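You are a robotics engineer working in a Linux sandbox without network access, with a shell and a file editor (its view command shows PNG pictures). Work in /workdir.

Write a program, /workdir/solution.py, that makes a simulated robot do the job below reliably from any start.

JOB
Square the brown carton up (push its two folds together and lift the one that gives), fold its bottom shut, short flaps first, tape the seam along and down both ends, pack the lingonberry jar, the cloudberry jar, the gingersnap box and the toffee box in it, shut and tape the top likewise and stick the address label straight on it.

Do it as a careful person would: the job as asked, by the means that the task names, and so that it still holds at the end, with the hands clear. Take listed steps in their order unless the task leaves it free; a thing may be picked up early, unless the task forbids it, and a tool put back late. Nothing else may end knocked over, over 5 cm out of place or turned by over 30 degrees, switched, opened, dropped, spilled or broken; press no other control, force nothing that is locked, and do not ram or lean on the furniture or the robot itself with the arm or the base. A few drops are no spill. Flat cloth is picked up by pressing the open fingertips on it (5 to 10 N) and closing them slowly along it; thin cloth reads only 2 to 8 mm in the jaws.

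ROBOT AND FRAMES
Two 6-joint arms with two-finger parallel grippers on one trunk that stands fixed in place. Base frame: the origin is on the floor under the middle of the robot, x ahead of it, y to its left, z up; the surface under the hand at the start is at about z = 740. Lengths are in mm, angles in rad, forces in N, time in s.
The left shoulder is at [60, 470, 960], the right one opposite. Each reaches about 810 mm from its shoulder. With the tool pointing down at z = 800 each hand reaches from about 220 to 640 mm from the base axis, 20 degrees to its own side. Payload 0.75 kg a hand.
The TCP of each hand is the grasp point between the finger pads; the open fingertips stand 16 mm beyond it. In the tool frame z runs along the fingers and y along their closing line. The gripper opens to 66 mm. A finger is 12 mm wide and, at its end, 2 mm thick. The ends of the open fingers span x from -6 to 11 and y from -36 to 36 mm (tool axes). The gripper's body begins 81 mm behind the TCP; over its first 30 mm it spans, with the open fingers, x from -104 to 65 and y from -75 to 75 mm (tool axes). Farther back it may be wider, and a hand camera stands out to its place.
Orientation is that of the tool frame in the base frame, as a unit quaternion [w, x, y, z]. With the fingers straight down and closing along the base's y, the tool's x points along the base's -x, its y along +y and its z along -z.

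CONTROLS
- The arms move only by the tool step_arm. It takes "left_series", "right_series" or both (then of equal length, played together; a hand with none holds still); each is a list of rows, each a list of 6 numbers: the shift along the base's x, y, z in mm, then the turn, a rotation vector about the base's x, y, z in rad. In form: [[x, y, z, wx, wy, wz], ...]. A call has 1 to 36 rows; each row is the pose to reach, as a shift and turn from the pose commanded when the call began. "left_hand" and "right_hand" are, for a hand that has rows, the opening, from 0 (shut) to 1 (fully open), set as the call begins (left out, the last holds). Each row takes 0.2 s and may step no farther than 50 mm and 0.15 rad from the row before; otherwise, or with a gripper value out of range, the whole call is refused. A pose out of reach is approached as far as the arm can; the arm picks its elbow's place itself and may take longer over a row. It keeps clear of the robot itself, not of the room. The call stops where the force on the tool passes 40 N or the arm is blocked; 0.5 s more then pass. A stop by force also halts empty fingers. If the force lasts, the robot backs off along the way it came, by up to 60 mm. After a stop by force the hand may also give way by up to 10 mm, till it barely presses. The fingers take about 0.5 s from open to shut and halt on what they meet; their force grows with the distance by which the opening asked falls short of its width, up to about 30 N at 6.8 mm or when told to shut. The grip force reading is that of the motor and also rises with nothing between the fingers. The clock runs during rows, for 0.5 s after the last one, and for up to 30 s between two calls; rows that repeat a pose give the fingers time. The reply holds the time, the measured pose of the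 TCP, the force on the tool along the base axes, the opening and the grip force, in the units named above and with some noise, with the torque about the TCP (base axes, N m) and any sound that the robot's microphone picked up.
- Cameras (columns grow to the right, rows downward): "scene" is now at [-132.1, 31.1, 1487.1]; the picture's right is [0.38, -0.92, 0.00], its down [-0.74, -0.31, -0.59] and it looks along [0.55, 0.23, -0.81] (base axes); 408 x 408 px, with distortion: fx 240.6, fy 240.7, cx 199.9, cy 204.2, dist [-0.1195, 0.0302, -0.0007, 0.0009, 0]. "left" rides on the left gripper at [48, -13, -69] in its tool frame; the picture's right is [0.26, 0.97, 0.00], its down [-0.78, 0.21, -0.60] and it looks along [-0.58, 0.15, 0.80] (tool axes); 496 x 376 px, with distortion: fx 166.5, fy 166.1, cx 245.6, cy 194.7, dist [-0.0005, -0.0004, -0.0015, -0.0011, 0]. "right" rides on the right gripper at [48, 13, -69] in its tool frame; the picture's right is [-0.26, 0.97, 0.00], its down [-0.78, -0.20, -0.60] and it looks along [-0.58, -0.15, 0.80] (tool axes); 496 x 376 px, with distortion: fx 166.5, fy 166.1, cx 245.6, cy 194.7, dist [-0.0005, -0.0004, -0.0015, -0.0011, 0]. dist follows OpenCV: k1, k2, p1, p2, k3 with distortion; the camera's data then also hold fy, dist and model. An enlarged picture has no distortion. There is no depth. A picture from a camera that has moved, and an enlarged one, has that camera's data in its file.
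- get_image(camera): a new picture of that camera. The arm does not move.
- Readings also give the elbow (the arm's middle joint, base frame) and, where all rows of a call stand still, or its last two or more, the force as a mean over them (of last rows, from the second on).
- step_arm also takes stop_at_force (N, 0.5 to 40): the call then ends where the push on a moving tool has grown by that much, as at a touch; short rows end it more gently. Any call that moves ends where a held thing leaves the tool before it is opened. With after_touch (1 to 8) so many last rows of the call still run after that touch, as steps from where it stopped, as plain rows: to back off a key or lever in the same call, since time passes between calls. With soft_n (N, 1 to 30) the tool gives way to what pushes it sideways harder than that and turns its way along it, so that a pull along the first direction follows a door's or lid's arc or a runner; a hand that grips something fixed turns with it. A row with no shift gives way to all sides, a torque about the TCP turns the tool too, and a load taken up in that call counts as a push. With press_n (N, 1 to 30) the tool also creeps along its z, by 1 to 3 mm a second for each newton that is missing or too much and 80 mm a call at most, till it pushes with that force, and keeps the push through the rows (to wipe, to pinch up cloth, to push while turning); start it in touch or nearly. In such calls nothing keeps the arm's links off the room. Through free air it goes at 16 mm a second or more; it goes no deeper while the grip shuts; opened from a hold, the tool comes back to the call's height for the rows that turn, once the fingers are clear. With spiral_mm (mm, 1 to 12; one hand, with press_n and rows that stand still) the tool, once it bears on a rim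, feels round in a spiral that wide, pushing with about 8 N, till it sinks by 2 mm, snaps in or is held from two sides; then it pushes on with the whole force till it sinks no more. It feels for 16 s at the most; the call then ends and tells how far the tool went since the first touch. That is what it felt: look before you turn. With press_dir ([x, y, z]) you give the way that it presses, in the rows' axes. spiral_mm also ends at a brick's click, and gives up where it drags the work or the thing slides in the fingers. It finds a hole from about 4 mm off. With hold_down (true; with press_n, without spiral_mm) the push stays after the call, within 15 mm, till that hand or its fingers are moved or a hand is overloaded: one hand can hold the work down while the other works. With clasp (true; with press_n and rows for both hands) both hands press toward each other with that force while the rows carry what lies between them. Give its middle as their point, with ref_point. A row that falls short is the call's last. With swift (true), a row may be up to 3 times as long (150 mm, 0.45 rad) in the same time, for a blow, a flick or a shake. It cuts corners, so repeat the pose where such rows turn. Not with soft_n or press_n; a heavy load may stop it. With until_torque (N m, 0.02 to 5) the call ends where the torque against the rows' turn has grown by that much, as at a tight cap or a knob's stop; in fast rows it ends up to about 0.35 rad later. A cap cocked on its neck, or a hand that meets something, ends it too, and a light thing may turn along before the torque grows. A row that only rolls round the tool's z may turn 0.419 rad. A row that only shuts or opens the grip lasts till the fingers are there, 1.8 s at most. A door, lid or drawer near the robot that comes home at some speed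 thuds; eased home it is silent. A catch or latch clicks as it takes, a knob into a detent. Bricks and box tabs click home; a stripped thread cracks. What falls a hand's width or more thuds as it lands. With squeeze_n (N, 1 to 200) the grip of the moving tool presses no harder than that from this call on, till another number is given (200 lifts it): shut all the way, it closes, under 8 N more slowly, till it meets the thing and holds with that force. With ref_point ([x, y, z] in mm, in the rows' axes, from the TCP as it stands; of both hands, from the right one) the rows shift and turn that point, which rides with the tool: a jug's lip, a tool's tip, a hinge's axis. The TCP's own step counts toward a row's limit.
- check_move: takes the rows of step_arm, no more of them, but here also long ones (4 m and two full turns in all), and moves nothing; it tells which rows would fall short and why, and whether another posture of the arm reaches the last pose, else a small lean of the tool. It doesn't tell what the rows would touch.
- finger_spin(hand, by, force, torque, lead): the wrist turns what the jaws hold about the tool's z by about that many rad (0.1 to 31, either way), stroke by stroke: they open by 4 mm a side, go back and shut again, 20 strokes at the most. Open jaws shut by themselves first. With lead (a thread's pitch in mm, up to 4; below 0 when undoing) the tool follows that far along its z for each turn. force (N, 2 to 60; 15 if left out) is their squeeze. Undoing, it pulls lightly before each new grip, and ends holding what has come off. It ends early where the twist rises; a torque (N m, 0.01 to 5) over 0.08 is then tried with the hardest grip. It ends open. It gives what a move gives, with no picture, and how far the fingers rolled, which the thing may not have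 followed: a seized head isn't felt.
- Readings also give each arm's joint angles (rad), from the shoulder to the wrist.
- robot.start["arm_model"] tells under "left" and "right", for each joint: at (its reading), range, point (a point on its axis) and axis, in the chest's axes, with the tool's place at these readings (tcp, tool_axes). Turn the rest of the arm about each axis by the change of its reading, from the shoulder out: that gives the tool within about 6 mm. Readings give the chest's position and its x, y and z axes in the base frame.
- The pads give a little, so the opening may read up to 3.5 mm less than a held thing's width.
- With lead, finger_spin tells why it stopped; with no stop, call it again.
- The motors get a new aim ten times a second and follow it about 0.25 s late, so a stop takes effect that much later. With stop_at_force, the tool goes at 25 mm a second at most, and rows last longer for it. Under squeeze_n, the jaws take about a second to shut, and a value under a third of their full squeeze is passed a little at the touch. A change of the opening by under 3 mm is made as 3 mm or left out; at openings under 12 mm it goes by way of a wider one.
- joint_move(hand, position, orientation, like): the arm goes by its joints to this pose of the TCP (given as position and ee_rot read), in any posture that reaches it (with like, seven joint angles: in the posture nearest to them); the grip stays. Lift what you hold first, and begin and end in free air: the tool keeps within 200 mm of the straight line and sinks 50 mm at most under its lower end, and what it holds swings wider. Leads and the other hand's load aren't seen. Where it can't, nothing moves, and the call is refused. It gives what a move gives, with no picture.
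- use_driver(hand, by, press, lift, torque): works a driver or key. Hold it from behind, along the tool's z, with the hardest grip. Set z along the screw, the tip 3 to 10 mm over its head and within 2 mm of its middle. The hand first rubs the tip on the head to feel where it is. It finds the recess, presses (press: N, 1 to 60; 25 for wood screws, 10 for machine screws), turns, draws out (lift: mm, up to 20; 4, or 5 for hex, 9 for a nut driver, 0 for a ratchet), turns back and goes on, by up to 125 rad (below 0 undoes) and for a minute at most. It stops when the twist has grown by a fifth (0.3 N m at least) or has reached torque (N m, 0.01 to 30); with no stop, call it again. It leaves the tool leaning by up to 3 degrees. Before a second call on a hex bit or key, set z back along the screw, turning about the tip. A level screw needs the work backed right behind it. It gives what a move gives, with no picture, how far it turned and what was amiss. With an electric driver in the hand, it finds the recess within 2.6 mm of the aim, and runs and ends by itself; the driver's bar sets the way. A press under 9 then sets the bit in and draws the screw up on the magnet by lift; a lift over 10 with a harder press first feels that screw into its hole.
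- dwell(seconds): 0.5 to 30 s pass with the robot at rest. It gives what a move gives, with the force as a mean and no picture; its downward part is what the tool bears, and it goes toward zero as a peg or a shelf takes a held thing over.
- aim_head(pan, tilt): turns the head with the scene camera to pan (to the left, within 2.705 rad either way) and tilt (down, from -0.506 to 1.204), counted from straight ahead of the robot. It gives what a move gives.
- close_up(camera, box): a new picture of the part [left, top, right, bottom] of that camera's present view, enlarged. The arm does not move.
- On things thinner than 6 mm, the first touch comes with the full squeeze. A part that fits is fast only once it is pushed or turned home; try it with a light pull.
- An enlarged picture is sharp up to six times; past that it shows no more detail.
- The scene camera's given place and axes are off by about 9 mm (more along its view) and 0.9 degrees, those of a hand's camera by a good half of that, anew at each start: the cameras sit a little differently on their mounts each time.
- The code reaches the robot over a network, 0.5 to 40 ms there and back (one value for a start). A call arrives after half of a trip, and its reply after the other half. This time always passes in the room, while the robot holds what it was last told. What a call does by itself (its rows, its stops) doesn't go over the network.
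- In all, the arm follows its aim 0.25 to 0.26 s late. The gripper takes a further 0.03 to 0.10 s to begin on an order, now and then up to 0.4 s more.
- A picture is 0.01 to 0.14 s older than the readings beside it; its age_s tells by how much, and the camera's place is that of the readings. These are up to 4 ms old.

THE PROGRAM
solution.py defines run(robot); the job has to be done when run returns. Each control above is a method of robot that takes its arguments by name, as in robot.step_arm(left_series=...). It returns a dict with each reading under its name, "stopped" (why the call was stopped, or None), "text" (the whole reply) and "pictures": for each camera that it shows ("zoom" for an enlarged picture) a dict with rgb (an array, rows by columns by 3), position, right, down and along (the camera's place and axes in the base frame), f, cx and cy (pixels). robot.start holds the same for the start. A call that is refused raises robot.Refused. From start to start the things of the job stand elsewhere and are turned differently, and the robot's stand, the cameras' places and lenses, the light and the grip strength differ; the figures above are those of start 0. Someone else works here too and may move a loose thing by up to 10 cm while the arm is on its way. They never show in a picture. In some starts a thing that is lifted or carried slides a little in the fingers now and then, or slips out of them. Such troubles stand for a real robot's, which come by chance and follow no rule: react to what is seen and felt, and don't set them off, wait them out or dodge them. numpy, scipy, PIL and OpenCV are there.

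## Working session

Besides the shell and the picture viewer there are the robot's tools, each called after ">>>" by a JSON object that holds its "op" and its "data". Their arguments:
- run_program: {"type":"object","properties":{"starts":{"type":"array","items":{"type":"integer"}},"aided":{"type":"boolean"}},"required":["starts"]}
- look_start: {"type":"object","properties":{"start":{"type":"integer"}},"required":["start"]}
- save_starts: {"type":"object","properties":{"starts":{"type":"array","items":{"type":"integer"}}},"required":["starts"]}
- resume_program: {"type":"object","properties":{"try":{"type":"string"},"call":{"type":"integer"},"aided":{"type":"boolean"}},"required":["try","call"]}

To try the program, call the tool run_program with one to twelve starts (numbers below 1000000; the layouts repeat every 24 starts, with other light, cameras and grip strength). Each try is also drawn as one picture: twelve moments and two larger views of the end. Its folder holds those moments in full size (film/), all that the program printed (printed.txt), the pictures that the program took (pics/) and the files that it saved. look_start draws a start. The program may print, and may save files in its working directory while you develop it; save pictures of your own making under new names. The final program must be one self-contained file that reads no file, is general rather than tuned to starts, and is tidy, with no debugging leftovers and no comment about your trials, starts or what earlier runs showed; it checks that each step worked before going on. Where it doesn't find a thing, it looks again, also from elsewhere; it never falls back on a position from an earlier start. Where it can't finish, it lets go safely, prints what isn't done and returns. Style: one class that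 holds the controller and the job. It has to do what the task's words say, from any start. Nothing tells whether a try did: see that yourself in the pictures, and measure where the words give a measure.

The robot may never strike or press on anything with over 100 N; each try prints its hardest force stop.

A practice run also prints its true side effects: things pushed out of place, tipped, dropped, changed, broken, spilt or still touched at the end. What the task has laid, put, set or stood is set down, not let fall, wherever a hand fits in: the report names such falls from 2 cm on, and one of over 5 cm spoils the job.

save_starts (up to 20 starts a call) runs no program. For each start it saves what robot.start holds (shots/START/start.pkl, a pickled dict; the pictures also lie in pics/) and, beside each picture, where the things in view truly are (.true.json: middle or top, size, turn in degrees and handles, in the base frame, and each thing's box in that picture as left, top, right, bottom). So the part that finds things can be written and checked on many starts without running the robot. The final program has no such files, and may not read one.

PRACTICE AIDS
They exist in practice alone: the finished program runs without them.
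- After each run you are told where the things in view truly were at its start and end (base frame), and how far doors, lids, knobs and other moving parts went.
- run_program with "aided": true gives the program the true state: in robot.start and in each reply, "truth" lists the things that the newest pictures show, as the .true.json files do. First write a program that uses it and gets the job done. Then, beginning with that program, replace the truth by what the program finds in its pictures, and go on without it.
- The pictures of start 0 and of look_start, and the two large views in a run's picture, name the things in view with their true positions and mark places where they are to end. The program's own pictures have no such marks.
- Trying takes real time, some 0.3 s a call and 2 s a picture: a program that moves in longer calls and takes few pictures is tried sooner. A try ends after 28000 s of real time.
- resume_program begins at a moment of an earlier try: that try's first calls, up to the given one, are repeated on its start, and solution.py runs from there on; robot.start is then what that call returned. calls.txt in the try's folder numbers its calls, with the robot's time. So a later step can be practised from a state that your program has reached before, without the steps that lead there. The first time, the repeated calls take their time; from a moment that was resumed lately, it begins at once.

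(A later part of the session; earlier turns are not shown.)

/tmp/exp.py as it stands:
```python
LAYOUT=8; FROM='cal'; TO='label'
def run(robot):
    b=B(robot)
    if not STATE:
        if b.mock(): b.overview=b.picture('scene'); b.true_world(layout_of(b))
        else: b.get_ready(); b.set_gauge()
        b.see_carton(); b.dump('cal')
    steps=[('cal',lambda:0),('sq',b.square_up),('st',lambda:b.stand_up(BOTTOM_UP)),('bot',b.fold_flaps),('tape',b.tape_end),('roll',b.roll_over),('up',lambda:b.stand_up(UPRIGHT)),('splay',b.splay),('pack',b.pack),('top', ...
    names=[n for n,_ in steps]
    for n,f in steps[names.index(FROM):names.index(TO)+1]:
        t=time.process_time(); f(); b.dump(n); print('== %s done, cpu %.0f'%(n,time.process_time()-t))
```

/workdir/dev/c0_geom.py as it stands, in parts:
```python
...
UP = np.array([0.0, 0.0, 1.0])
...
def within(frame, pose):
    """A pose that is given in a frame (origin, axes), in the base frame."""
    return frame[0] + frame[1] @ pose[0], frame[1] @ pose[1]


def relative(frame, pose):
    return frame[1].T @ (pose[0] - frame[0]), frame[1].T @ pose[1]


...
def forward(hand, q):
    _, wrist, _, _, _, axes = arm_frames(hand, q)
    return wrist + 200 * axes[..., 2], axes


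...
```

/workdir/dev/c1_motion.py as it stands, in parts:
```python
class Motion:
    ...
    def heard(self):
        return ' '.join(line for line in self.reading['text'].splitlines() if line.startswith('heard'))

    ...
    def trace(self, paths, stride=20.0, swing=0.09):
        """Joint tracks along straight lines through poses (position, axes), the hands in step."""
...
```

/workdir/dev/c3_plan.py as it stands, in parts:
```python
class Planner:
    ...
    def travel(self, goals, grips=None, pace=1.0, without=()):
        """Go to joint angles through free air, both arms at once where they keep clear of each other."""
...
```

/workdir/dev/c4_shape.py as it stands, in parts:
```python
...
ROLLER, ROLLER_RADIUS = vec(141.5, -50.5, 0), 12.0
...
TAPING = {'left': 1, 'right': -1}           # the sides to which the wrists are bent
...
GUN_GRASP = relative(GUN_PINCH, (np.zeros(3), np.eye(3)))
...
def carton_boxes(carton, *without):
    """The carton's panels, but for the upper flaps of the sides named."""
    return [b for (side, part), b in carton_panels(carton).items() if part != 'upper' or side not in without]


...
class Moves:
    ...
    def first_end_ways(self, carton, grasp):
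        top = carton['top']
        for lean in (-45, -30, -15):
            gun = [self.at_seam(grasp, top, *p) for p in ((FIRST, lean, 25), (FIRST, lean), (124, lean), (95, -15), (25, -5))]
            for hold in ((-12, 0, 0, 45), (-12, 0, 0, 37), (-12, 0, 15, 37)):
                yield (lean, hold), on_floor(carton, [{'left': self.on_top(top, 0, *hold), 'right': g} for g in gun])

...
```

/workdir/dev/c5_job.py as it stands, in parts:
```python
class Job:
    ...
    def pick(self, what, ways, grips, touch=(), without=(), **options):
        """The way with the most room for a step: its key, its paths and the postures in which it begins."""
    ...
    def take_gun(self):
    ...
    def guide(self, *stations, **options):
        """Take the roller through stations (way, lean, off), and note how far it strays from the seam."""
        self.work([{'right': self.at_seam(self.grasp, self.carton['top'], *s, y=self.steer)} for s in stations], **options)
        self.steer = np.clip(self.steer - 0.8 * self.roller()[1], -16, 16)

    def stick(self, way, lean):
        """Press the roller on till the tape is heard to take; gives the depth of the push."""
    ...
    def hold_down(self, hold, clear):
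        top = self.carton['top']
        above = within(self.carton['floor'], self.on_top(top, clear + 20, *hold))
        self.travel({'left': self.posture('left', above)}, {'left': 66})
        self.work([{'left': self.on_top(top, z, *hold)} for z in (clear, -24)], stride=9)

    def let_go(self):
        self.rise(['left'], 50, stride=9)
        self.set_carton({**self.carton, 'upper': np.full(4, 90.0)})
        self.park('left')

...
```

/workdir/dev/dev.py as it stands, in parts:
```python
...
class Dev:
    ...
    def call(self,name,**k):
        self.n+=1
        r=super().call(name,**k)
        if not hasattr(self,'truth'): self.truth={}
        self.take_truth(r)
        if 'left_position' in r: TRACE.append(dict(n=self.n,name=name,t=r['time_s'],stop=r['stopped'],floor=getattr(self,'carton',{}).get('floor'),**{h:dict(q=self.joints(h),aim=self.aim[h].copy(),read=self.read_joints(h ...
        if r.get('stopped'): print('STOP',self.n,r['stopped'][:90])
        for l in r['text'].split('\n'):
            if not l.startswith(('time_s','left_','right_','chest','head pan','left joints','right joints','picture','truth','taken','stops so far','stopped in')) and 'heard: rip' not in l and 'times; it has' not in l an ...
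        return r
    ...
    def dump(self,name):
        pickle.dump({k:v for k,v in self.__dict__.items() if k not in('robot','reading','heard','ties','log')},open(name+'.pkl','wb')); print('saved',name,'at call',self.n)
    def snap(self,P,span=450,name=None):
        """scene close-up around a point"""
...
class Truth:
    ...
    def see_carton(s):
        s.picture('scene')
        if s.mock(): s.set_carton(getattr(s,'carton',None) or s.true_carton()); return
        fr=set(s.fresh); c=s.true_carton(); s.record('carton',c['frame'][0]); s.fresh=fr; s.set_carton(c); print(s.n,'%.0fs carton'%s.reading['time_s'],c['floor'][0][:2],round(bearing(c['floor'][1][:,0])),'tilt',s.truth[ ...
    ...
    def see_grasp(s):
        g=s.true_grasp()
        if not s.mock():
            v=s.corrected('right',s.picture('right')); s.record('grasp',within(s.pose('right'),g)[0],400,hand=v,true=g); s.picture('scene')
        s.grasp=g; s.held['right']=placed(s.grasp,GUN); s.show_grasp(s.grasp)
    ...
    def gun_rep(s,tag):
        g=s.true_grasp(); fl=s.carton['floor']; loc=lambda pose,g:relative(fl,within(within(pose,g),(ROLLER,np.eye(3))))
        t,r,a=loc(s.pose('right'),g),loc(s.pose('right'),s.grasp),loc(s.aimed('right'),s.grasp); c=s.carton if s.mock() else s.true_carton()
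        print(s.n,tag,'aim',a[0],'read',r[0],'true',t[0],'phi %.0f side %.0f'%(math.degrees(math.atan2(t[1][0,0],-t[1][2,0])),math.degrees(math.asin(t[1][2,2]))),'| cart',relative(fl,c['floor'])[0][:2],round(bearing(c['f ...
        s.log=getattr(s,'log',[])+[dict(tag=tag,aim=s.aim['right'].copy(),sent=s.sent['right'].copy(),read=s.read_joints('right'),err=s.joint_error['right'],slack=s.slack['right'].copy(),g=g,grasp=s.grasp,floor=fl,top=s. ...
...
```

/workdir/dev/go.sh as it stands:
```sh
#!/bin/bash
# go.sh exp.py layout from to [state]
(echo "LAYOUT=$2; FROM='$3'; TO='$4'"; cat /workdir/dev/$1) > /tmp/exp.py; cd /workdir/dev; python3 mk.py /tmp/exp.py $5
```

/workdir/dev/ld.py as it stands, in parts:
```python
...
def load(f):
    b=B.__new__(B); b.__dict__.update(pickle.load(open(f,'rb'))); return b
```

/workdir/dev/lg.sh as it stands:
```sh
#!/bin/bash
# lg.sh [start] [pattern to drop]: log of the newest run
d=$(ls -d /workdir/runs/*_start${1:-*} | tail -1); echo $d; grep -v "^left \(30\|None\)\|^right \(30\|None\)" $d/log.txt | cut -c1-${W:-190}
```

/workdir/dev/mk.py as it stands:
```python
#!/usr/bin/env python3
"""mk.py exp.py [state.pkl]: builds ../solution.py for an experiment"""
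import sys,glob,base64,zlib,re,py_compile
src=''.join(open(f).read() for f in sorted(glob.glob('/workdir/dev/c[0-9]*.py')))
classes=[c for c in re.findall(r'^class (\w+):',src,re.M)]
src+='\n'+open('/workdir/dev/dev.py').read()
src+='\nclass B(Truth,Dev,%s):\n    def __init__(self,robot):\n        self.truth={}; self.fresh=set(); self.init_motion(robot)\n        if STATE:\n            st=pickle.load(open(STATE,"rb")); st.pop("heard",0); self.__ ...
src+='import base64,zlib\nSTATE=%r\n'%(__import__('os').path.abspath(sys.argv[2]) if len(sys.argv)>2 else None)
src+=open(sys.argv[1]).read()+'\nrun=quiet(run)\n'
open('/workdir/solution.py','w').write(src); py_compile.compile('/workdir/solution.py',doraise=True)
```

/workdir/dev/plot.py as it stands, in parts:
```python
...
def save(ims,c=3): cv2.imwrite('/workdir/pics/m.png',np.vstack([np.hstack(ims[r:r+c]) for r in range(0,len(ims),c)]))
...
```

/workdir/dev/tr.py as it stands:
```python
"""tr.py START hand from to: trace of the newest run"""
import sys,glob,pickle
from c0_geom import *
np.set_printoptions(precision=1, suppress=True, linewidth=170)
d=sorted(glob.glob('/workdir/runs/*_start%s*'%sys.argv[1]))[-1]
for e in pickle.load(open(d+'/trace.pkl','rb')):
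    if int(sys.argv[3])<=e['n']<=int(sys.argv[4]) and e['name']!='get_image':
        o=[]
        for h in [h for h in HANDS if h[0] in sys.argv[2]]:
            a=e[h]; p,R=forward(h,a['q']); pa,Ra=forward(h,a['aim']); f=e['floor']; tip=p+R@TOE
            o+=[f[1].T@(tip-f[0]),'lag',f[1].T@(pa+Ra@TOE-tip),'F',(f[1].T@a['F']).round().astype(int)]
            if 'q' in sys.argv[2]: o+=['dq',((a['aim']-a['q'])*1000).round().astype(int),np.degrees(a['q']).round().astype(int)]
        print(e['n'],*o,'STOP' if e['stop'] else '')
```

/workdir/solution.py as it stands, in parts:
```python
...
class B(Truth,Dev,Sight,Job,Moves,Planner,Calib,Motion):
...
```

```bash
cd /workdir/dev; for s in 132 134 135 137; do echo "--- $s"; W=170 ./lg.sh $s | sed -n '/== sq/,$p' | grep -v '^saved\|^=='; done; echo; W=150 ./lg.sh 133 | grep -v '^saved\|^==' | sed -n '6,200p'
```

```text
--- 132
working place 16 [ 340. -100.  740.] -65.0
carry the carton 7 17
   way right 10.9s [-12 -21 106   0  96 -12] [  4  -6 149 -53 -23 -47] [ 33  15 150 -52 -38 -73] [ 47  31 151 -15 -93 -91]
114 224s carton [340.4 -70. ] -62 tilt 90 lean 86.9 [ 0.2  0.  -1.4  1.4]
carry the carton 1 30
126 245s carton [343.7 -96.4] -64 tilt 90 lean 86.8 [ 0.2  0.  -1.   1.4]
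fold the short flaps {'left': (0,), 'right': (0,)} 40
135 265s carton [344.1 -98.1] -65 tilt 90 lean 89.0 [ 0.2 92.1 -1.  92.4]
fold the long flaps {'left': (0, 50), 'right': (25, 50)} 18
142 286s carton [357.5 -90.5] -68 tilt 90 lean 88.9 [47.  92.1 47.3 92.3]
144 gun [342.8, -375.2, 769.0] 15.6 0
take the tape gun (12, -1) 11
tape the right end (-45, (-12, 0, 0, 45)) 27
160 328s carton [358.5 -90.5] -68 tilt 90 lean 88.9 [89.8 92.1 88.2 92.3]
164  grasp: roller [175.2  30.7   4.2] turn [-0.  -1.   0.4] q [ 10.   6. 148. -13. -65.  51.] w 22.0
   stick -12 10.5 heard: rip
171 stuck aim [102.5  -3.6 140.2] read [113.    1.5 139.7] true [114.9   5.5 137.7] phi -42 side -2 | cart [0. 0.] -68 90 [90.5 89.5]
   stick -9 10.2 heard: rip
179 top aim [ 90.   -6.5 178. ] read [ 86.9   0.9 188.2] true [ 85.1  13.1 187.2] phi -17 side -6 | cart [0. 0.] -68 90 [90.5 90.4]
188 364s carton [358.4 -89.5] -68 tilt 90 lean 88.9 [90.5 92.  90.3 93. ]
last end 26.361497644495444 65 (10, 0, -30, 55)
EXC Failed('the tape does not take') [('run', 2142), ('run', 2168), ('tape_end', 1639), ('tape', 1627), ('stick', 1590)]
--- 134
working place 18 [ 340. -100.  740.] -65.0
carry the carton 7 19
   way right 8.0s [-12 -21 106   0  96 -12] [-12 -21 106   0  96 -12] [ 19  11 164 -43 -86 -86] [ 31  31 152 -31 -93 -92]
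111 193s carton [ 339.  -101.3] -66 tilt 90 lean 84.6 [1.3 0.  0.2 1.3]
fold the short flaps {'left': (0,), 'right': (0,)} 40
120 214s carton [ 337.4 -100.7] -66 tilt 90 lean 87.8 [-1.  90.5 -1.1 93.5]
fold the long flaps {'left': (0, 50), 'right': (25, 50)} 18
127 234s carton [380.7 -85.6] -70 tilt 90 lean 87.2 [13.  90.5 29.5 93.4]
129 gun [394.9, -423.4, 769.0] -0.8 0
take the tape gun (-6, 1) 10
tape the right end (-45, (-12, 0, 0, 45)) 26
   way right 3.3s [  34   14  116  -44   92 -129] [ 15  -6 104 -96  63 -70] [ 11   8 144 -11 -62  50]
146 278s carton [393.1 -89.2] -69 tilt 90 lean 87.6 [-3.9 90.5 43.2 93.4]
150  grasp: roller [176.3  35.7  55.2] turn [ -0.1 -20.9   0.5] q [ 11.   8. 144. -10. -63.  50.] w 21.8
EXC Failed('the tape does not take') [('run', 2142), ('run', 2168), ('tape_end', 1639), ('tape', 1612), ('stick', 1590)]
--- 135
working place 15 [ 340. -120.  740.] -65.0
carry the carton 7 18
   way right 3.0s [-12 -21 106   0  96 -12] [-11   6 151 -93 -56 -70] [  7  32 153 -65 -92 -94]
153 329s carton [ 337.9 -117.2] -66 tilt 90 lean 84.5 [0.6 0.1 0.4 1.3]
fold the short flaps {'left': (0,), 'right': (0,)} 40
162 350s carton [ 337.1 -114.3] -66 tilt 90 lean 88.0 [-1.5 93.2 -1.5 90.1]
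fold the long flaps {'left': (0, 50), 'right': (25, 50)} 18
169 370s carton [ 341.8 -112.5] -68 tilt 90 lean 87.4 [46.9 93.1 45.  90. ]
171 gun [406.8, -477.0, 769.0] -2.5 0
take the tape gun (12, -1) 14
tape the right end (-45, (-12, 0, 0, 45)) 26
185 411s carton [ 341.8 -112.5] -68 tilt 90 lean 87.4 [86.2 93.1 85.6 90. ]
189  grasp: roller [184.4  31.3   1.1] turn [ 0.  -3.  -0.2] q [  5.   4. 151. -18. -67.  52.] w 22.0
   stick -9 8.8 heard: rip
195 stuck aim [105.5  -3.9 140.2] read [114.3   1.1 138.9] true [115.4  -0.3 135.1] phi -43 side -0 | cart [0. 0.] -68 90 [90.3 89.1]
  >> 202 heard: snap, rip
   stick -9 10.2 heard: snap, rip
203 top aim [ 90.   -5.7 178. ] read [ 87.6   1.3 188.2] true [ 83.6   8.3 187.1] phi -17 side -4 | cart [0. 0.] -68 90 [90.3 89.8]
212 446s carton [ 341.8 -111.5] -68 tilt 90 lean 87.4 [90.3 93.1 89.8 90. ]
last end 30.65402943485371 65 (10, 35, 15, 55)
EXC Failed('the tape does not take') [('run', 2142), ('run', 2168), ('tape_end', 1639), ('tape', 1627), ('stick', 1590)]
--- 137
working place 12 [ 360. -100.  740.] -75.0
carry the carton 7 27
118 249s carton [ 329.4 -240.7] -57 tilt 90 lean 84.6 [0.1 0.1 0.7 0. ]
carry the carton 0 38
130 271s carton [ 360.2 -101.1] -75 tilt 90 lean 84.6 [0.1 0.1 0.4 0. ]
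fold the short flaps {'left': (0,), 'right': (0,)} 31
139 292s carton [ 360.4 -102.4] -76 tilt 90 lean 88.0 [ 0.1 90.3  0.4 92.1]
fold the long flaps {'left': (25, 50), 'right': (0, 50)} 10
146 313s carton [ 401.4 -101.5] -80 tilt 90 lean 87.2 [13.7 90.1 45.6 91.9]
148 gun [348.6, -566.3, 769.0] 18.8 0
take the tape gun (0, -1) 27
tape the right end (-45, (-12, 0, 0, 45)) 26
162 352s carton [ 378.2 -107.1] -79 tilt 89 lean 87.2 [29.8 90.1 60.1 91.9]
166  grasp: roller [187.1  32.5  -3.1] turn [-0.  -1.6  0. ] q [ 14.   4. 152.   5. -66.  43.] w 22.0
EXC Failed('the tape does not take') [('run', 2142), ('run', 2168), ('tape_end', 1639), ('tape', 1612), ('stick', 1590)]

squaring place 1 [ 441.6 -202.6  740. ] -83.1 45
  here -12 None
drag the carton {'right': (80, 70, 0)} 40
   level -0.8
60 122s carton [ 436.5 -199.7] -80 tilt 0 lean 2.0 [0. 0. 0. 0.]
  here 2 45
square the carton up {'left': (-25, 66, 38), 'right': (25, 62, 0)} 2
   level -0.4 0.2
   dwell [-102.5    3.4] [231.1  33.5] 339.1 F -21 26 13.0 fold z 46
   up [-98.9   3.8] [212.3  85.8] 325.2 F 18 4 37.1 fold z 121
95 over 169s ([475.5, -262.8, 767.0], np.float64(-62.1), 15) baBF=0 baW=45 frBF=0 leBF=0 leTF=0 leW=135 riBF=0 riTF=0 riW=135
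    lag [-0.3 -8.2 26.9] [-4.7  8.8 -7.8]
   over 146 [-11.  26.   3.] [  1. -12.  17.]
100 180s carton [ 471.4 -270.8] -60 tilt 0 lean 85.4 [0. 0. 0. 0.]
working place 6 [ 340. -180.  740.] -45.0
carry the carton 6 18
114 240s carton [ 335.2 -175.8] -45 tilt 90 lean 84.3 [0.8 0.  0.2 0. ]
fold the short flaps {'left': (0,), 'right': (0,)} 39
123 261s carton [ 334.7 -174.4] -45 tilt 90 lean 87.2 [-1.5 95.6 -1.5 94.9]
fold the long flaps {'left': (12, 50), 'right': (25, 50)} 9
130 282s carton [ 335.2 -177.1] -48 tilt 90 lean 87.2 [48.6 91.6 39.  90. ]
132 gun [379.1, -570.7, 769.0] 11.9 0
take the tape gun (0, -1) 27
tape the right end (-45, (-12, 0, 0, 45)) 24
147 328s carton [ 335.2 -177.1] -48 tilt 90 lean 87.2 [82.9 91.6 84.4 90. ]
151  grasp: roller [185.2  34.3  -3.2] turn [-0.  -1.1  0.3] q [ -9.  18. 126. -57. -69.  74.] w 21.7
   stick -9 8.3 heard: rip
157 stuck aim [105.5  -2.9 140.2] read [113.8   0.2 140.1] true [114.7  -1.4 139. ] phi -43 side -1 | cart [-0.7  0.7] -48 90 [87.3 88.4]
   stick -12 11.0 heard: rip
166 top aim [ 90.   -4.4 175. ] read [ 87.    1.2 186. ] true [ 85.4   0.6 187.4] phi -17 side -1 | cart [-0.7  0.7] -48 90 [90.3 90.3]
175 365s carton [ 335.2 -176.1] -48 tilt 90 lean 87.2 [90.3 91.6 90.2 90. ]
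last end 23.370486891612053 65 (10, 35, -30, 45)
   stick -12 8.2 heard: rip
186 stuck aim [-102.5   -0.9  134.2] read [-110.7    0.2  133.6] true [-116.8   -5.9  130.8] phi 61 side 0 | cart [ 0.7 -0.7] -48 90 [90.3 90.4]
188 down aim [-100.5   -1.1  122.2] read [-109.4    2.   123.7] true [-115.2   -6.8  121. ] phi 61 side 0 | cart [ 0.7 -0.7] -48 90 [90.3 90.4]
  >> 192 heard: snap
196  grasp: roller [181.6  37.6 -11.2] turn [0.  2.3 2.1] q [ 100.   10.  105.   76.  -62. -127.] w 22.0
put the tape gun back (0, -1) 26
204  grasp: roller [181.8  34.5   3.3] turn [-0.  -2.   0.8] q [-41.  26. 100.  30. 105. 118.] w 21.7
212 gun [375.1, -569.7, 769.0] 14.9 0
214 436s carton [ 335.2 -177.1] -48 tilt 90 lean 87.2 [90.3 91.6 90.4 90.3]
turn the carton over {'left': (30, 33), 'right': (90, 33)} -1
  >> 228 heard: thud
   clasp lost 7
236 482s carton [ 530.6 -118.9] -84 tilt 177 lean 87.2 [ 1.4 -0.   1.4  1. ]
working place 10 [ 360. -180.  740.] -45.0
carry the carton 0 31
246 512s carton [ 340.8 -157. ] -90 tilt 90 lean 92.8 [ 1.2 -0.1  1.4  1.4]
carry the carton 0 40
258 534s carton [ 358.2 -180.8] -45 tilt 90 lean 92.8 [ 1.2 -0.1  1.5  1.4]
bend the long flaps out {'left': (1, 12, 50), 'right': (-1, 25, 50)} 10
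266 558s carton [ 358.5 -185.2] -48 tilt 90 lean 92.8 [-64.7  -0.1 -58.9   1.4]
pack gingersnap box 85 6
pass 0 [380.   0. 768.] -90.0 [75, 60]
take gingersnap box left 75 3
   w 49.0
take gingersnap box right 85 2
   w 49.0
302 634s carton [ 355.2 -194.8] -45 tilt 90 lean 92.8 [-64.5  -0.1 -55.6   1.4]
   in carton gingersnap box True [53.9 -1.1 27. ] 86 0
pack toffee box 78 9
pass 6 [380.   60.  765.5] -115.0 [75, 60, 48]
take toffee box left 75 4
   w 44.5
take toffee box right 78 6
   w 44.5
336 701s carton [ 355.2 -194.8] -45 tilt 90 lean 92.8 [-64.5  -0.1 -55.6   1.4]
   in carton toffee box True [-59.2 -23.7  25. ] -90 0
pack lingonberry jar 62 -2
take lingonberry jar right 62 18
STOP 346 stopped in row 4 (right hand): the held thing left the tool; the commanded pose is now the
   w 43.3
356 735s carton [ 355.2 -194.8] -45 tilt 90 lean 92.8 [-64.5  -0.1 -55.6   1.4]
   in carton lingonberry jar True [-4.1 35.7 37. ] -179 0
pack cloudberry jar 78 -3
pass 15 [300.   0. 781.] 0.0 [75, 60, 48]
take cloudberry jar left 75 36
   w 50.9
STOP 367 stopped in row 1 (left hand): the held thing left the tool; the commanded pose is now the 
take cloudberry jar right 78 25
STOP 378 stopped in row 4 (right hand): the held thing left the tool; the commanded pose is now the
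   w 42.9
388 795s carton [ 355.2 -194.8] -45 tilt 90 lean 92.8 [-64.5  -0.1 -55.6   1.3]
   in carton cloudberry jar True [ -2.  -34.3  36. ] -147 0
fold the short flaps {'left': (0,), 'right': (0,)} 6
399 816s carton [ 355.2 -194.8] -45 tilt 90 lean 92.8 [-64.4  90.1 -55.6  77.3]
fold a long flap ('left', 1, 12, 50) 16
404 held 824s ([403.6, -141.7, 792.0], np.float64(-45.1), 90) baBF=90 baTF=-64 baW=92 frBF=90 frTF=-55 leBF=89 leTF=102 leW=87 riTF=97
    lag [-1.  -0.3 -0.1] [ 1.6 -2.  -1.1]
fold the other long flap (12, 50) 32
414 856s carton [ 357.1 -190.6] -44 tilt 90 lean 92.8 [37.7 89.4 42.1 88.4]
416 gun [375.1, -569.7, 769.0] 14.9 0
take the tape gun (0, -1) 27
tape the right end (-45, (-12, 0, 0, 37)) 17
431 902s carton [ 357.1 -190.6] -44 tilt 90 lean 92.8 [88.4 89.7 89.9 89.7]
435  grasp: roller [185.2  37.   -1.8] turn [-0.  -1.4  1.1] q [-10.  35. 114. -59. -74.  71.] w 21.7
   stick -12 11.4 heard: rip
442 stuck aim [102.5  -1.9  70.7] read [113.9   1.1  71. ] true [116.   -0.1  68.3] phi -42 side -1 | cart [0. 0.] -44 90 [88.6 90. ]
   stick -9 8.7 heard: rip
450 top aim [ 90.   -4.4 108.5] read [ 88.6   1.1 117.2] true [ 90.8   2.  117.6] phi -15 side -2 | cart [0. 0.] -44 90 [90.3 90.3]
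459 939s carton [ 357.1 -190.6] -44 tilt 90 lean 92.8 [90.3 90.  90.2 90. ]
last end 13.770164679295267 48 (10, 35, -50, 35)
  >> 460 heard: snap
   stick -24 16.3 
473 stuck aim [-90.5  -4.5  64.7] read [-106.8    0.3   66.1] true [-118.3   -5.5   62.2] phi 42 side 0 | cart [0. 0.] -44 90 [90.2 90.3]
475 down aim [-88.5  -4.7  52.7] read [-104.6    1.    55.1] true [-116.5   -3.4   50.8] phi 42 side -0 | cart [0. 0.] -44 90 [90.2 90.3]
483  grasp: roller [179.8  48.2  -4.8] turn [0.  0.2 5.3] q [ 94.   0. 123.  65. -57. -98.] w 22.4
put the tape gun back (0, -1) 24
491  grasp: roller [182.9  32.8  12.5] turn [-0.  -4.8  0.2] q [-42.  25. 101.  31. 104. 114.] w 21.7
499 gun [374.1, -566.7, 769.0] 17.9 0
501 1012s carton [ 357.1 -190.6] -44 tilt 90 lean 92.8 [90.2 90.  90.3 90. ]
take the label (0, 20, 90) 27
510 pinched True in hand [ 7.9 13.1 55.8] on carton [-104.7  314.6   79. ] yaw -43 0 lag [-1.1  3.6 -4.7] w 1.1
516 over True in hand [  5.3 -12.   54.7] on carton [  8.3 -26.7 176. ] yaw -90 35 lag [ 1.8  0.6 -0.1] w 0.0
wipe the label (0, 55) 34
  >> 523 left hand out of reach, approached as far as the arm can: row 19 (row 19: the arm would meet the robot's body; short by 6.0 mm and 0.0 rad)
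525 out True in hand [  3.2  61.5 111.4] on carton [ -5.1 -25.8 106. ] yaw -90 0 lag [0. 0. 0.] w 12.9
  >> 534 left hand out of reach, approached as far as the arm can: row 1 (row 1: the arm would meet the robot's body; short by 23.0 mm and 0.017 rad)
537 end True in hand [ -23.1 -702.   243.1] on carton [-28.2 -16.2 106. ] yaw -96 0 lag [-2.3  0.4  1.6] w 12.9
END
```

```bash
cd /workdir/dev; ls ../runs/078_start132/film; grep -n "heard" ../runs/078_start132/calls.txt | head -30; sed -n 185,203p ../runs/078_start132/calls.txt | cut -c1-220; python3 tr.py 132 rq 189 202
```

```text
00_0s.png
01_22s.png
02_55s.png
03_108s.png
04_133s.png
05_160s.png
06_183s.png
07_224s.png
08_265s.png
09_320s.png
10_335s.png
11_391s.png
185 364.2 s step_arm
186 364.3 s get_image
187 364.3 s close_up
188 372.2 s step_arm
189 376.7 s step_arm
190 378.6 s step_arm
191 379.6 s step_arm
192 380.9 s step_arm
193 382.1 s step_arm
194 383.2 s step_arm
195 384.4 s step_arm
196 385.5 s step_arm
197 386.6 s step_arm
198 387.8 s step_arm
199 388.9 s step_arm
200 390.1 s step_arm
201 391.2 s step_arm
189 [-272.2   15.1  235.3] lag [-1.  -0.3 -0.1] F [16 -6  0] dq [ 0 -3  2  3  6 -1] [  89   56   54   82  -70 -134] 
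190 [-272.5   15.2  235.7] lag [-0.6 -0.4 -0.5] F [ 9 -3  0] dq [ 0 -4  4  5  6 -2] [  89   56   54   82  -70 -134] 
191 [-272.6   15.3  235.3] lag [-0.6 -0.5 -0. ] F [ 8 -3  0] dq [ 0 -6  6  5  7 -2] [  89   56   54   82  -70 -134] 
192 [-269.    14.4  236.5] lag [-0.2  0.5 -1.3] F [-23   8 -10] dq [-1 -3  6  2  8 -3] [  89   55   56   82  -70 -133] 
193 [-261.4   15.6  236.4] lag [ 0.2 -0.3 -1.2] F [-23   8 -10] dq [-1 -8 15  1  9 -1] [  89   53   59   81  -70 -131] 
194 [-259.5   14.2  238. ] lag [ 1.3  0.8 -2.8] F [-25   8 -10] dq [ -2  -4   7  12   8 -21] [  89   53   61   80  -70 -129] 
195 [-257.1   13.   239.2] lag [ 1.9  1.4 -4. ] F [-24   9 -10] dq [ -3  -2   7  12   7 -20] [  89   52   62   80  -70 -129] 
196 [-255.    11.9  238.3] lag [ 2.8  2.5 -3.1] F [-24   9 -11] dq [ -6  -3   6  12   8 -25] [  89   51   63   80  -70 -128] 
197 [-253.1   11.9  237.7] lag [ 3.9  3.2 -2.5] F [-22   7 -10] dq [ -7  -4   6  12   5 -25] [  88   51   64   80  -70 -127] 
198 [-250.5   12.   239.3] lag [ 4.4  3.4 -4.1] F [-23   7 -10] dq [ -8  -1   9   7   4 -19] [  88   50   65   80  -70 -127] 
199 [-248.    12.1  238.7] lag [ 4.9  3.8 -3.5] F [-23   6 -10] dq [ -9  -3  11   6   5 -20] [  88   50   66   79  -70 -126] 
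200 [-244.7   12.4  237.7] lag [ 4.6  3.9 -2.5] F [-23   8 -10] dq [ -9  -3   8   6   5 -24] [  88   49   67   79  -70 -125] 
201 [-242.4   12.5  238.2] lag [ 5.2  4.  -3. ] F [-23   7 -10] dq [-10  -5  11   7   6 -26] [  88   49   68   79  -70 -125] 
202 [-240.4   13.1  237.7] lag [ 6.3  3.5 -2.5] F [-22   7 -10] dq [ -9  -7  14   9   2 -25] [  88   48   69   78  -69 -124] 
```

```bash
cd /workdir/dev; python3 - <<'EOF'
from PIL import Image
W=Image.new('RGB',(1200,600))
for k,s in enumerate((132,135)):
    import glob
    f=sorted(glob.glob('/workdir/runs/078_start%d/film/*'%s))[-1]; im=Image.open(f); print(im.size)
    w=im.size[0]; W.paste(im.crop((int(.28*w),int(.25*w),int(.72*w),int(.69*w))).resize((600,600),Image.LANCZOS),(600*k,0))
W.save('/workdir/pics/m.png')
EOF
python3 tr.py 135 rq 213 228;  python3 tr.py 133 rq 176 187
```

```text
(640, 400)
(640, 400)
213 [-279.9   24.2  251.9] lag [  0.3   0.3 -11.1] F [-2  1  0] dq [-1 14  6 -1  1 13] [  90   53   57   85  -72 -134] 
214 [-280.1   24.3  246. ] lag [ 0.6  0.3 -5.2] F [-3  2  0] dq [-1  4  4  4  2 -1] [  90   53   57   84  -72 -134] 
215 [-279.4   24.2  243.8] lag [-0.1  0.4 -3. ] F [ 0  0 -1] dq [-1  2  1  4  4 -1] [  90   53   57   84  -72 -134] 
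216 [-279.4   24.2  243.8] lag [-0.1  0.4 -3. ] F [1 0 0] dq [-1  2  1  4  4 -1] [  90   53   57   84  -72 -134] 
217 [-276.3   22.7  240.8] lag [ 0.7  1.4 -0. ] F [-24   9  -9] dq [-3 -2 -1  7  4 -8] [  90   53   59   84  -72 -132] 
218 [-268.3   25.9  241.5] lag [ 0.7 -1.1 -0.6] F [-23   8 -10] dq [  1 -11  15   6   7  -5] [  90   51   61   83  -72 -131] 
219 [-265.    24.5  241.3] lag [ 0.5 -1.  -0.5] F [-23   8 -10] dq [ 1 -8 10  7  6 -6] [  90   51   63   83  -72 -130] 
220 [-262.4   23.4  240.7] lag [ 0.9 -0.3  0.2] F [-22   9 -11] dq [ 0 -8  9  6  6 -7] [  90   50   64   83  -72 -129] 
221 [-261.4   22.8  241.9] lag [ 2.8  0.7 -1.1] F [-23   8 -10] dq [ -3 -11  16   8   7  -8] [  90   50   65   82  -72 -129] 
222 [-258.3   22.8  242.1] lag [ 2.8  1.1 -1.3] F [-23   8 -10] dq [ -4 -10  16   7   8 -12] [  90   49   66   82  -72 -128] 
223 [-257.2   22.1  243.3] lag [ 4.7  2.2 -2.5] F [-24   7 -10] dq [ -7 -11  20   6   8 -13] [  90   48   67   82  -72 -127] 
224 [-254.1   22.3  244. ] lag [ 4.6  2.5 -3.2] F [-23   7  -9] dq [ -7  -5  14   7   4 -14] [  89   48   68   82  -72 -127] 
225 [-250.7   22.   243.1] lag [ 4.1  2.9 -2.2] F [-23   7 -10] dq [ -7  -5  10   8   5 -20] [  89   47   70   81  -72 -126] 
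226 [-248.2   22.2  243. ] lag [ 4.7  2.9 -2.2] F [-23   7 -10] dq [ -8  -7  13   7   6 -18] [  89   47   70   81  -72 -125] 
227 [-245.3   22.7  244.4] lag [ 4.7  2.7 -3.5] F [-22   6 -10] dq [ -7  -5  14   7   5 -18] [  89   46   71   81  -72 -125] 
176 [-280.1   23.4  261.5] lag [ -0.4  -0.8 -18.6] F [-2  2  1] dq [  0  35  11 -13  -4  39] [  99   23  113   66  -69 -105] 
177 [-280.4   22.5  247.7] lag [-0.1  0.1 -4.8] F [-2  2  2] dq [-2  4  4 -2 10 -1] [  99   24  113   65  -69 -103] 
178 [-280.    22.2  246.3] lag [-0.6  0.4 -3.4] F [0 1 0] dq [-2  2  1  0 12 -3] [  99   25  113   65  -70 -102] 
179 [-280.8   21.6  245.3] lag [ 0.3  1.  -2.4] F [1 0 0] dq [-4  0  1  0 12 -3] [  99   25  113   65  -70 -102] 
180 [-277.    22.3  244.9] lag [ 0.5  0.1 -2. ] F [-11   7 -10] dq [-2 -4  4  3 13 -7] [  99   24  114   65  -70 -102] 
181 [-269.1   22.4  244. ] lag [ 0.6 -0.4 -1.1] F [-12   7 -11] dq [-1 -7  5  5 14 -7] [  98   24  116   64  -70 -101] 
182 [-266.3   21.3  243.3] lag [ 0.8  0.1 -0.4] F [-12   7 -10] dq [ -2  -8   4   5  15 -13] [  98   23  116   63  -70 -100] 
183 [-265.4   20.7  246.6] lag [ 2.9  1.  -3.7] F [-14   7 -12] dq [ -6  -1   5   6  11 -18] [ 98  23 117  63 -69 -99] 
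184 [-263.2   19.5  246.7] lag [ 3.7  1.9 -3.8] F [-14   6 -12] dq [ -8   0   3   8  11 -22] [ 98  22 118  63 -69 -99] 
185 [-261.9   19.5  246.9] lag [ 5.4  2.2 -4. ] F [-15   8 -11] dq [-10  -1   5   8  10 -27] [ 97  22 118  62 -69 -98] 
187 [-260.7   19.6  237. ] lag [ 6.2  1.9 -6.1] F [-6  1  2] dq [ -8   4   3  18   6 -28] [ 97  23 119  61 -70 -96] 
```

View /workdir/pics/m.png

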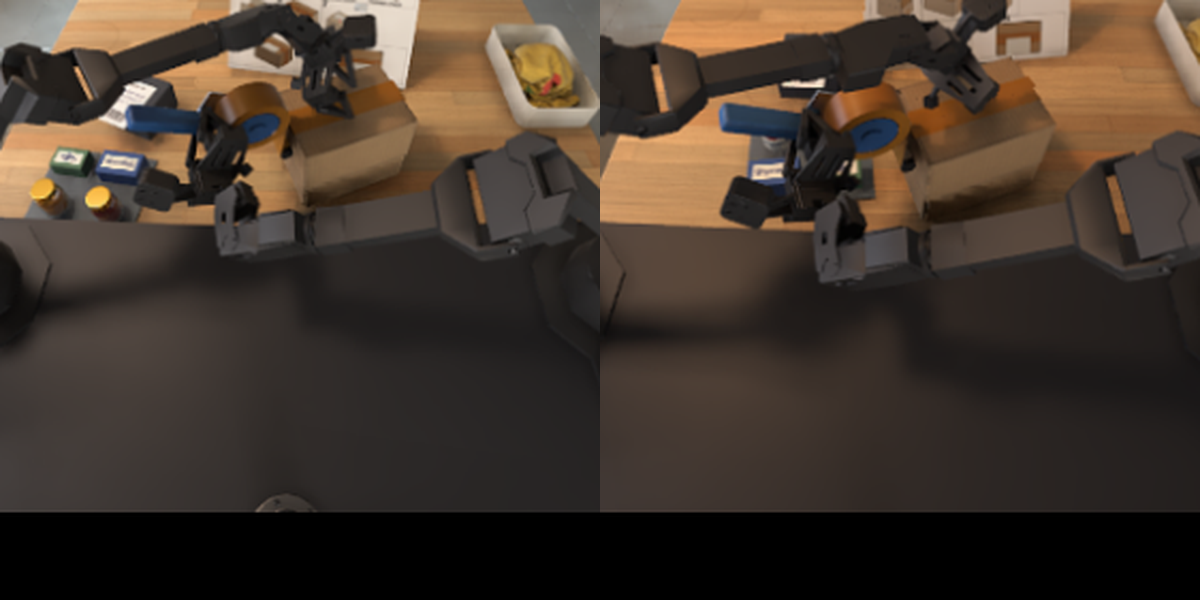

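```bash
cd /workdir/dev; python3 - <<'EOF'
from PIL import Image
import glob
d='/workdir/runs/078_start133/'
fs=['s214_carton','s236_carton','s501_carton','s525_out','s537_end']
print(sorted(f.split('/')[-1] for f in glob.glob(d+'s5*.png')))
fs=[d+'s214_carton.png',d+'s501_carton.png']+sorted(glob.glob(d+'s5*_end.png'))
W=Image.new('RGB',(1100,1100))
for k,f in enumerate(fs[:4]): W.paste(Image.open(f).resize((550,550),Image.LANCZOS),(550*(k%2),550*(k//2)))
W.save('/workdir/pics/m.png')
EOF
```

```text
['s501_carton.png', 's510_pinched.png', 's516_over.png', 's525_out.png', 's537_end.png', 's538_end.png']
```

View /workdir/pics/m.png

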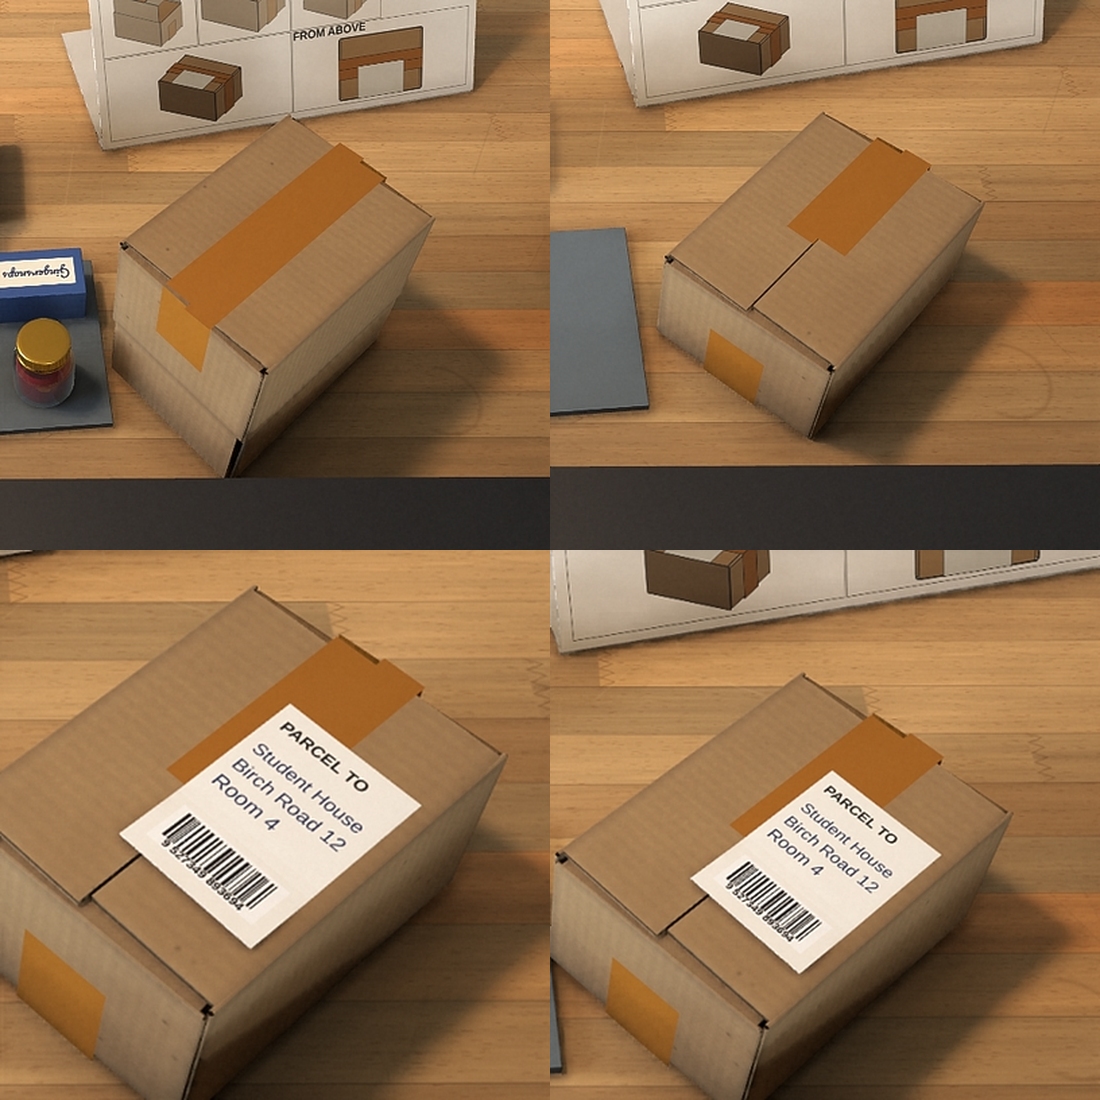

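```bash
cd /workdir/dev; cat > tt.py <<'EOF'
"""tt.py START from to: the roller along the tape"""
import sys,glob,pickle
from wt import *
d=sorted(glob.glob('/workdir/runs/*_start%s*'%sys.argv[1]))[-1]
G=[pickle.load(open(f,'rb')) for f in sorted(glob.glob(d+'/d*_grasp.pkl'))]; N=[int(f.split('/')[-1][1:4]) for f in sorted(glob.glob(d+'/d*_grasp.pkl'))]
for e in pickle.load(open(d+'/trace.pkl','rb')):
    if int(sys.argv[2])<=e['n']<=int(sys.argv[3]) and e['name']!='get_image' and e['right']['moved']:
        g=[x['true'] for x,n in zip(G,N) if n<=e['n']]; g=g[-1] if g else GUN_GRASP
        a=e['right']; loc=lambda q:relative(e['floor'],within(within(forward('right',q),g),(ROLLER,np.eye(3))))
        r,m=loc(a['q']),loc(a['aim'])
        print(e['n'],r[0],'push',r[0]-m[0],'lean %.0f'%math.degrees(math.atan2(r[1][0,0],-r[1][2,0])),'dq',((a['aim']-a['q'])*1000).round().astype(int),'F',(e['floor'][1].T@a['F']).round().astype(int),e.get('heard',''))
EOF
python3 tt.py 133 446 462; echo; python3 tt.py 133 163 178; python3 tt.py 135 198 211; sed -i "s/stop=r\['stopped'\],/stop=r['stopped'],heard=self.heard(),/" dev.py
```

```text
446 [ 88.2   0.6 120.4] push [-1.8  2.8  2.9] lean -15 dq [-4  0  3 -5  8  0] F [-1  2  3] 
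447 [ 89.    0.6 118.6] push [-1.   3.3  4.1] lean -15 dq [-1 -1  5 -5 11 -6] F [0 2 5] 
448 [ 89.6   1.6 118.2] push [-0.4  4.8  6.7] lean -16 dq [  0   2   8  -8  11 -12] F [0 2 5] 
449 [ 88.6   1.1 117.2] push [-1.4  5.6  8.7] lean -16 dq [  0   3   8 -11  15 -17] F [1 3 5] 
451 [ 59.6   2.2 116.1] push [-0.4  7.5  9.6] lean -6 dq [  2   3  10  -9  21 -12] F [ 7  9 -5] 
452 [ 24.6  -0.9 114.9] push [-0.4  6.2  8.4] lean -6 dq [  1   6   9  -7  11 -11] F [ 6  9 -5] 
455 [-13.6  -1.  114. ] push [1.4 5.4 7.5] lean 15 dq [-2  7  6 -6 13 11] F [  2   1 -10] 
456 [-52.9   1.2 114.2] push [2.1 6.9 7.7] lean 15 dq [ 7  4 10 13  9  3] F [  4 -10   2] 
457 [-96.6  -0.2 113.9] push [1.1 6.4 7.4] lean 15 dq [ 5  4  7 10 14  0] F [ 5 -9  1] 
460 [-128.3    2.5   66.3] push [-1.8  2.5  1.6] lean 48 dq [ -2  -4   2   6  17 -10] F [-1  1  2] 

163 [ 87.7   0.6 186.5] push [-2.3  3.5  5.5] lean -16 dq [-1  0  7 -4 13 -9] F [0 2 4] 
164 [ 86.9   1.3 186.9] push [-3.1  4.6  8.9] lean -16 dq [  1   2   8  -8  16 -18] F [0 2 5] 
165 [ 87.    1.2 186. ] push [-3.   5.5 11. ] lean -16 dq [  4   2  11  -8  17 -28] F [-1  2  7] 
167 [ 57.9   2.  185.4] push [-2.1  7.3 12.4] lean -6 dq [  3   7  12 -11  19 -14] F [ 6 10  0] 
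168 [ 22.4  -0.1 185.2] push [-2.6  6.9 12.2] lean -6 dq [  0   8  14  -4  11 -16] F [ 4 11  2] 
171 [-10.7   0.  184. ] push [ 4.3  6.9 11. ] lean 16 dq [ 2  6 12  3 16 17] F [ 5 -8  1] 
172 [-50.6  -1.  183.4] push [ 4.4  5.9 10.4] lean 16 dq [ 2  7 13  0 11 25] F [ 6 -7  1] 
173 [-93.9  -0.3 183.8] push [ 3.7  5.7 10.8] lean 16 dq [ 4 10 12 11  3 21] F [ 8 -7  1] 
176 [-126.8    1.3  151.7] push [-0.3  1.3 17.5] lean 65 dq [  0  35  11 -13  -4  39] F [-2  2  1] 
177 [-127.5    0.3  137.4] push [-1.   0.3  3.2] lean 64 dq [-2  4  4 -2 10 -1] F [-2  2  2] 
198 [ 90.4   0.8 196.9] push [0.4 4.2 1.9] lean -15 dq [ -7  -7   4 -10  21  11] F [1 1 3] 
199 [ 88.8   1.  191.5] push [-1.2  5.1  4.5] lean -15 dq [-4 -5  7  5 17 -5] F [-2  0  2] 
200 [ 89.1  -0.3 188.2] push [-0.9  4.6  4.2] lean -15 dq [-1 -4  7  7 13 -9] F [ 1 -1  4] 
201 [ 87.5   1.3 188.6] push [-2.5  5.9  7.6] lean -16 dq [ -1  -2   9   9  16 -17] F [0 1 7] 
202 [ 87.6   1.3 188.2] push [-2.4  7.  10.2] lean -16 dq [  1   2  11   7  16 -18] F [0 1 7] 
204 [ 59.9  -0.8 186.7] push [-0.1  5.9 10.7] lean -6 dq [  6  11   9   7   9 -11] F [ 8 -7  1] 
205 [ 23.8   0.1 187.2] push [-1.2  6.2 11.2] lean -6 dq [ 1  8 11  4 15 -6] F [ 9 -5  2] 
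208 [-11.4   1.6 189.1] push [ 3.6  7.8 13.1] lean 16 dq [ 4 10  9 25 14 12] F [10 -6  2] 
209 [-51.9  -0.8 189. ] push [ 3.1  6.7 13. ] lean 16 dq [ 1 11  7 25 14 12] F [10 -3  0] 
210 [-95.8  -0.7 188.7] push [ 1.9  6.1 12.7] lean 15 dq [ 1 10  9 23 11 12] F [11 -5  1] 
```

```bash
cd /workdir/dev; cp ../runs/078_start133/bot.pkl b133.pkl; cat > g3.py <<'EOF'
def run(robot):
    b=B(robot); b.take_gun()
    shut = {**b.carton, 'upper': np.full(4, 90.0)}
    (lean, hold), _, starts = b.pick('tape the right end', b.first_end_ways(shut, b.grasp), {'left': 66, 'right': 22}, carton_boxes(shut), bends=TAPING)
    b.travel({'right': starts['right']}, pace=0.6)
    b.hold_down((-60,)+hold[1:], 45); b.see_carton(); b.see_grasp(); b.steer=0.0
    b.guide((122, lean, 25), (110, 0.7 * lean, 25), (90, 0, 25), stride=8); b.dump('x')
    def go(tag,sts):
        o=[]
        for s in sts:
            b.guide(s,stride=5,rest=1); h=b.heard()[7:]; o.append('%s%s'%(s,h and ':'+h))
            if 'snap' in h: break
        print(tag,*o); b.gun_rep(tag)
    off=b.stick(90,0)-5
    go('a',[(70,0,off),(50,0,off)]+[(50,-l,off) for l in range(5,46,5)])
    b.guide((50,0,25)); b.snap(b.carton['frame'][0]+54*UP,260,'a')
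    off=b.stick(50,10)-5
    go('b',[(30,10,off)]+[(30,10,z) for z in range(5,130,10)])
    b.guide((90,10,40)); b.snap(b.carton['frame'][0]+54*UP,260,'b')
    off=b.stick(30,10)-5
    go('c',[(20,10,off),(20,10,10)]+[(w,10,10) for w in range(35,96,15)])
    b.guide((90,10,140)); b.snap(b.carton['frame'][0]+54*UP,260,'c')
    b.let_go(); b.guide((0,10,40))
    off=b.stick(10,10)-5
    go('d',[(0,10,off),(0,10,10)]+[(w,10,10) for w in (-30,-60,-90)]); b.stick(-90,10)
    b.guide((-90,10,30));b.guide((-90,10,140)); b.guide((90,10,140)); b.snap(b.carton['frame'][0]+54*UP,260,'d')
EOF
./go.sh g3.py 13 x x b133.pkl; grep -n "^13[01] " ../runs/078_start133/calls.txt; W=100 ./lg.sh 133 | grep "saved bot"
```

```text
130:130 282.5 s close_up
131:131 282.6 s get_image
saved bot at call 130
```

>>> {"op": "resume_program", "data": {"try": "078_start133", "call": 129, "aided": true}}

```text
start 133: the program ran to its end; ended at 440 s after 100 calls; force stops 0; side effects: parcel gun is still touched; picture: runs/079_start133/film.png
truly, at the start (base frame, mm): brown carton middle [348.0, -205.0, 742.0], turned -83.0 degrees; lingonberry jar middle [304.0, -1.0, 781.0], turned 94.0 degrees; brown carton inside top [303.0, -210.0, 813.0], turned -83.0 degrees; cloudberry jar middle [296.0, 109.0, 781.0], turned 94.0 degrees; gingersnap box middle [391.0, 5.0, 768.0], turned 94.0 degrees; toffee box middle [383.0, 115.0, 765.0], turned 94.0 degrees; address label middle [504.0, 106.0, 815.0], turned -87.0 degrees; preserve board middle [342.0, 57.0, 744.0], turned 94.0 degrees; brown carton left wall middle [344.0, -175.0, 748.0], turned to 2.0 degrees (shut 90.0, open 0.0); brown carton back wall middle [365.0, -344.0, 751.0], turned to 178.0 degrees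 (shut 90.0, open 0.0); brown carton left bottom flap middle [262.0, -185.0, 748.0], turned to 0.0 degrees (shut 90.0, open 0.0); brown carton front bottom flap middle [262.0, -216.0, 742.0], turned to 0.0 degrees (shut 90.0, open 0.0); brown carton back bottom flap middle [279.0, -354.0, 751.0], turned to 0.0 degrees (shut 90.0, open 0.0); brown carton left top flap middle [426.0, -165.0, 748.0], turned to 0.0 degrees (shut 90.0, open 0.0); brown carton front top flap middle [433.0, -194.0, 742.0], turned to 0.0 degrees (shut 90.0, open 0.0); brown carton back top flap middle [451.0, -333.0, 751.0], turned to 0.0 degrees (shut 90.0, open 0.0)
truly, at the end (base frame, mm): brown carton middle [284.0, -224.0, 861.0], turned -48.0 degrees; lingonberry jar middle [304.0, -1.0, 781.0], turned 94.0 degrees; brown carton inside top [337.0, -176.0, 906.0], turned -48.0 degrees; cloudberry jar middle [296.0, 109.0, 781.0], turned 94.0 degrees; gingersnap box middle [391.0, 5.0, 768.0], turned 94.0 degrees; toffee box middle [383.0, 115.0, 765.0], turned 94.0 degrees; address label middle [504.0, 106.0, 815.0], turned -87.0 degrees; blue tape gun middle [295.0, -131.0, 1217.0], turned -60.0 degrees; brown carton left bottom flap middle [293.0, -130.0, 908.0], turned to 90.2 degrees (shut 90.0, open 0.0); brown carton front bottom flap middle [310.0, -200.0, 912.0], turned to 90.3 degrees (shut 90.0, open 0.0); brown carton back bottom flap middle [368.0, -156.0, 912.0], turned to 90.3 degrees (shut 90.0, open 0.0); brown carton right bottom flap middle [385.0, -226.0, 907.0], turned to 91.6 degrees (shut 90.0, open 0.0); brown carton left wall middle [271.0, -103.0, 861.0], turned to 87.2 degrees (shut 90.0, open 0.0); brown carton back wall middle [394.0, -132.0, 861.0], turned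 to 92.8 degrees (shut 90.0, open 0.0); brown carton right wall middle [408.0, -254.0, 861.0], turned to 87.2 degrees (shut 90.0, open 0.0)
truly, parts that move: brown carton left wall turns from 90 (shut) to 0 (open) degrees: 2 at the start, 2 to 135 on the way, 87.2 at the end; brown carton back wall turns from 90 (shut) to 0 (open) degrees: 178 at the start, 45 to 178 on the way, 92.8 at the end; brown carton left bottom flap turns from 90 (shut) to 0 (open) degrees: 0 at the start, 0 to 153.8 on the way, 90.2 at the end; brown carton front bottom flap turns from 90 (shut) to 0 (open) degrees: 0 at the start, -1.5 to 90.4 on the way, 90.3 at the end; brown carton back bottom flap turns from 90 (shut) to 0 (open) degrees: 0 at the start, -1.5 to 90.4 on the way, 90.3 at the end; brown carton left top flap turns from 90 (shut) to 0 (open) degrees: 0 at the start, 0 to 0.2 on the way, 0.2 at the end; brown carton front top flap turns from 90 (shut) to 0 (open) degrees: 0 at the start, -0.4 to 5.6 on the way, 1.1 at the end; brown carton back top flap turns from 90 (shut) to 0 (open) degrees: 0 at the start, -2.7 to 1.5 on the way, 0.4 at the end
EXC Failed('the right hand cannot reach [ 399. -241. 1256.]') [('run', 2184), ('guide', 1577), ('work', 1331), ('follow', 413), ('trace', 408)]
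```

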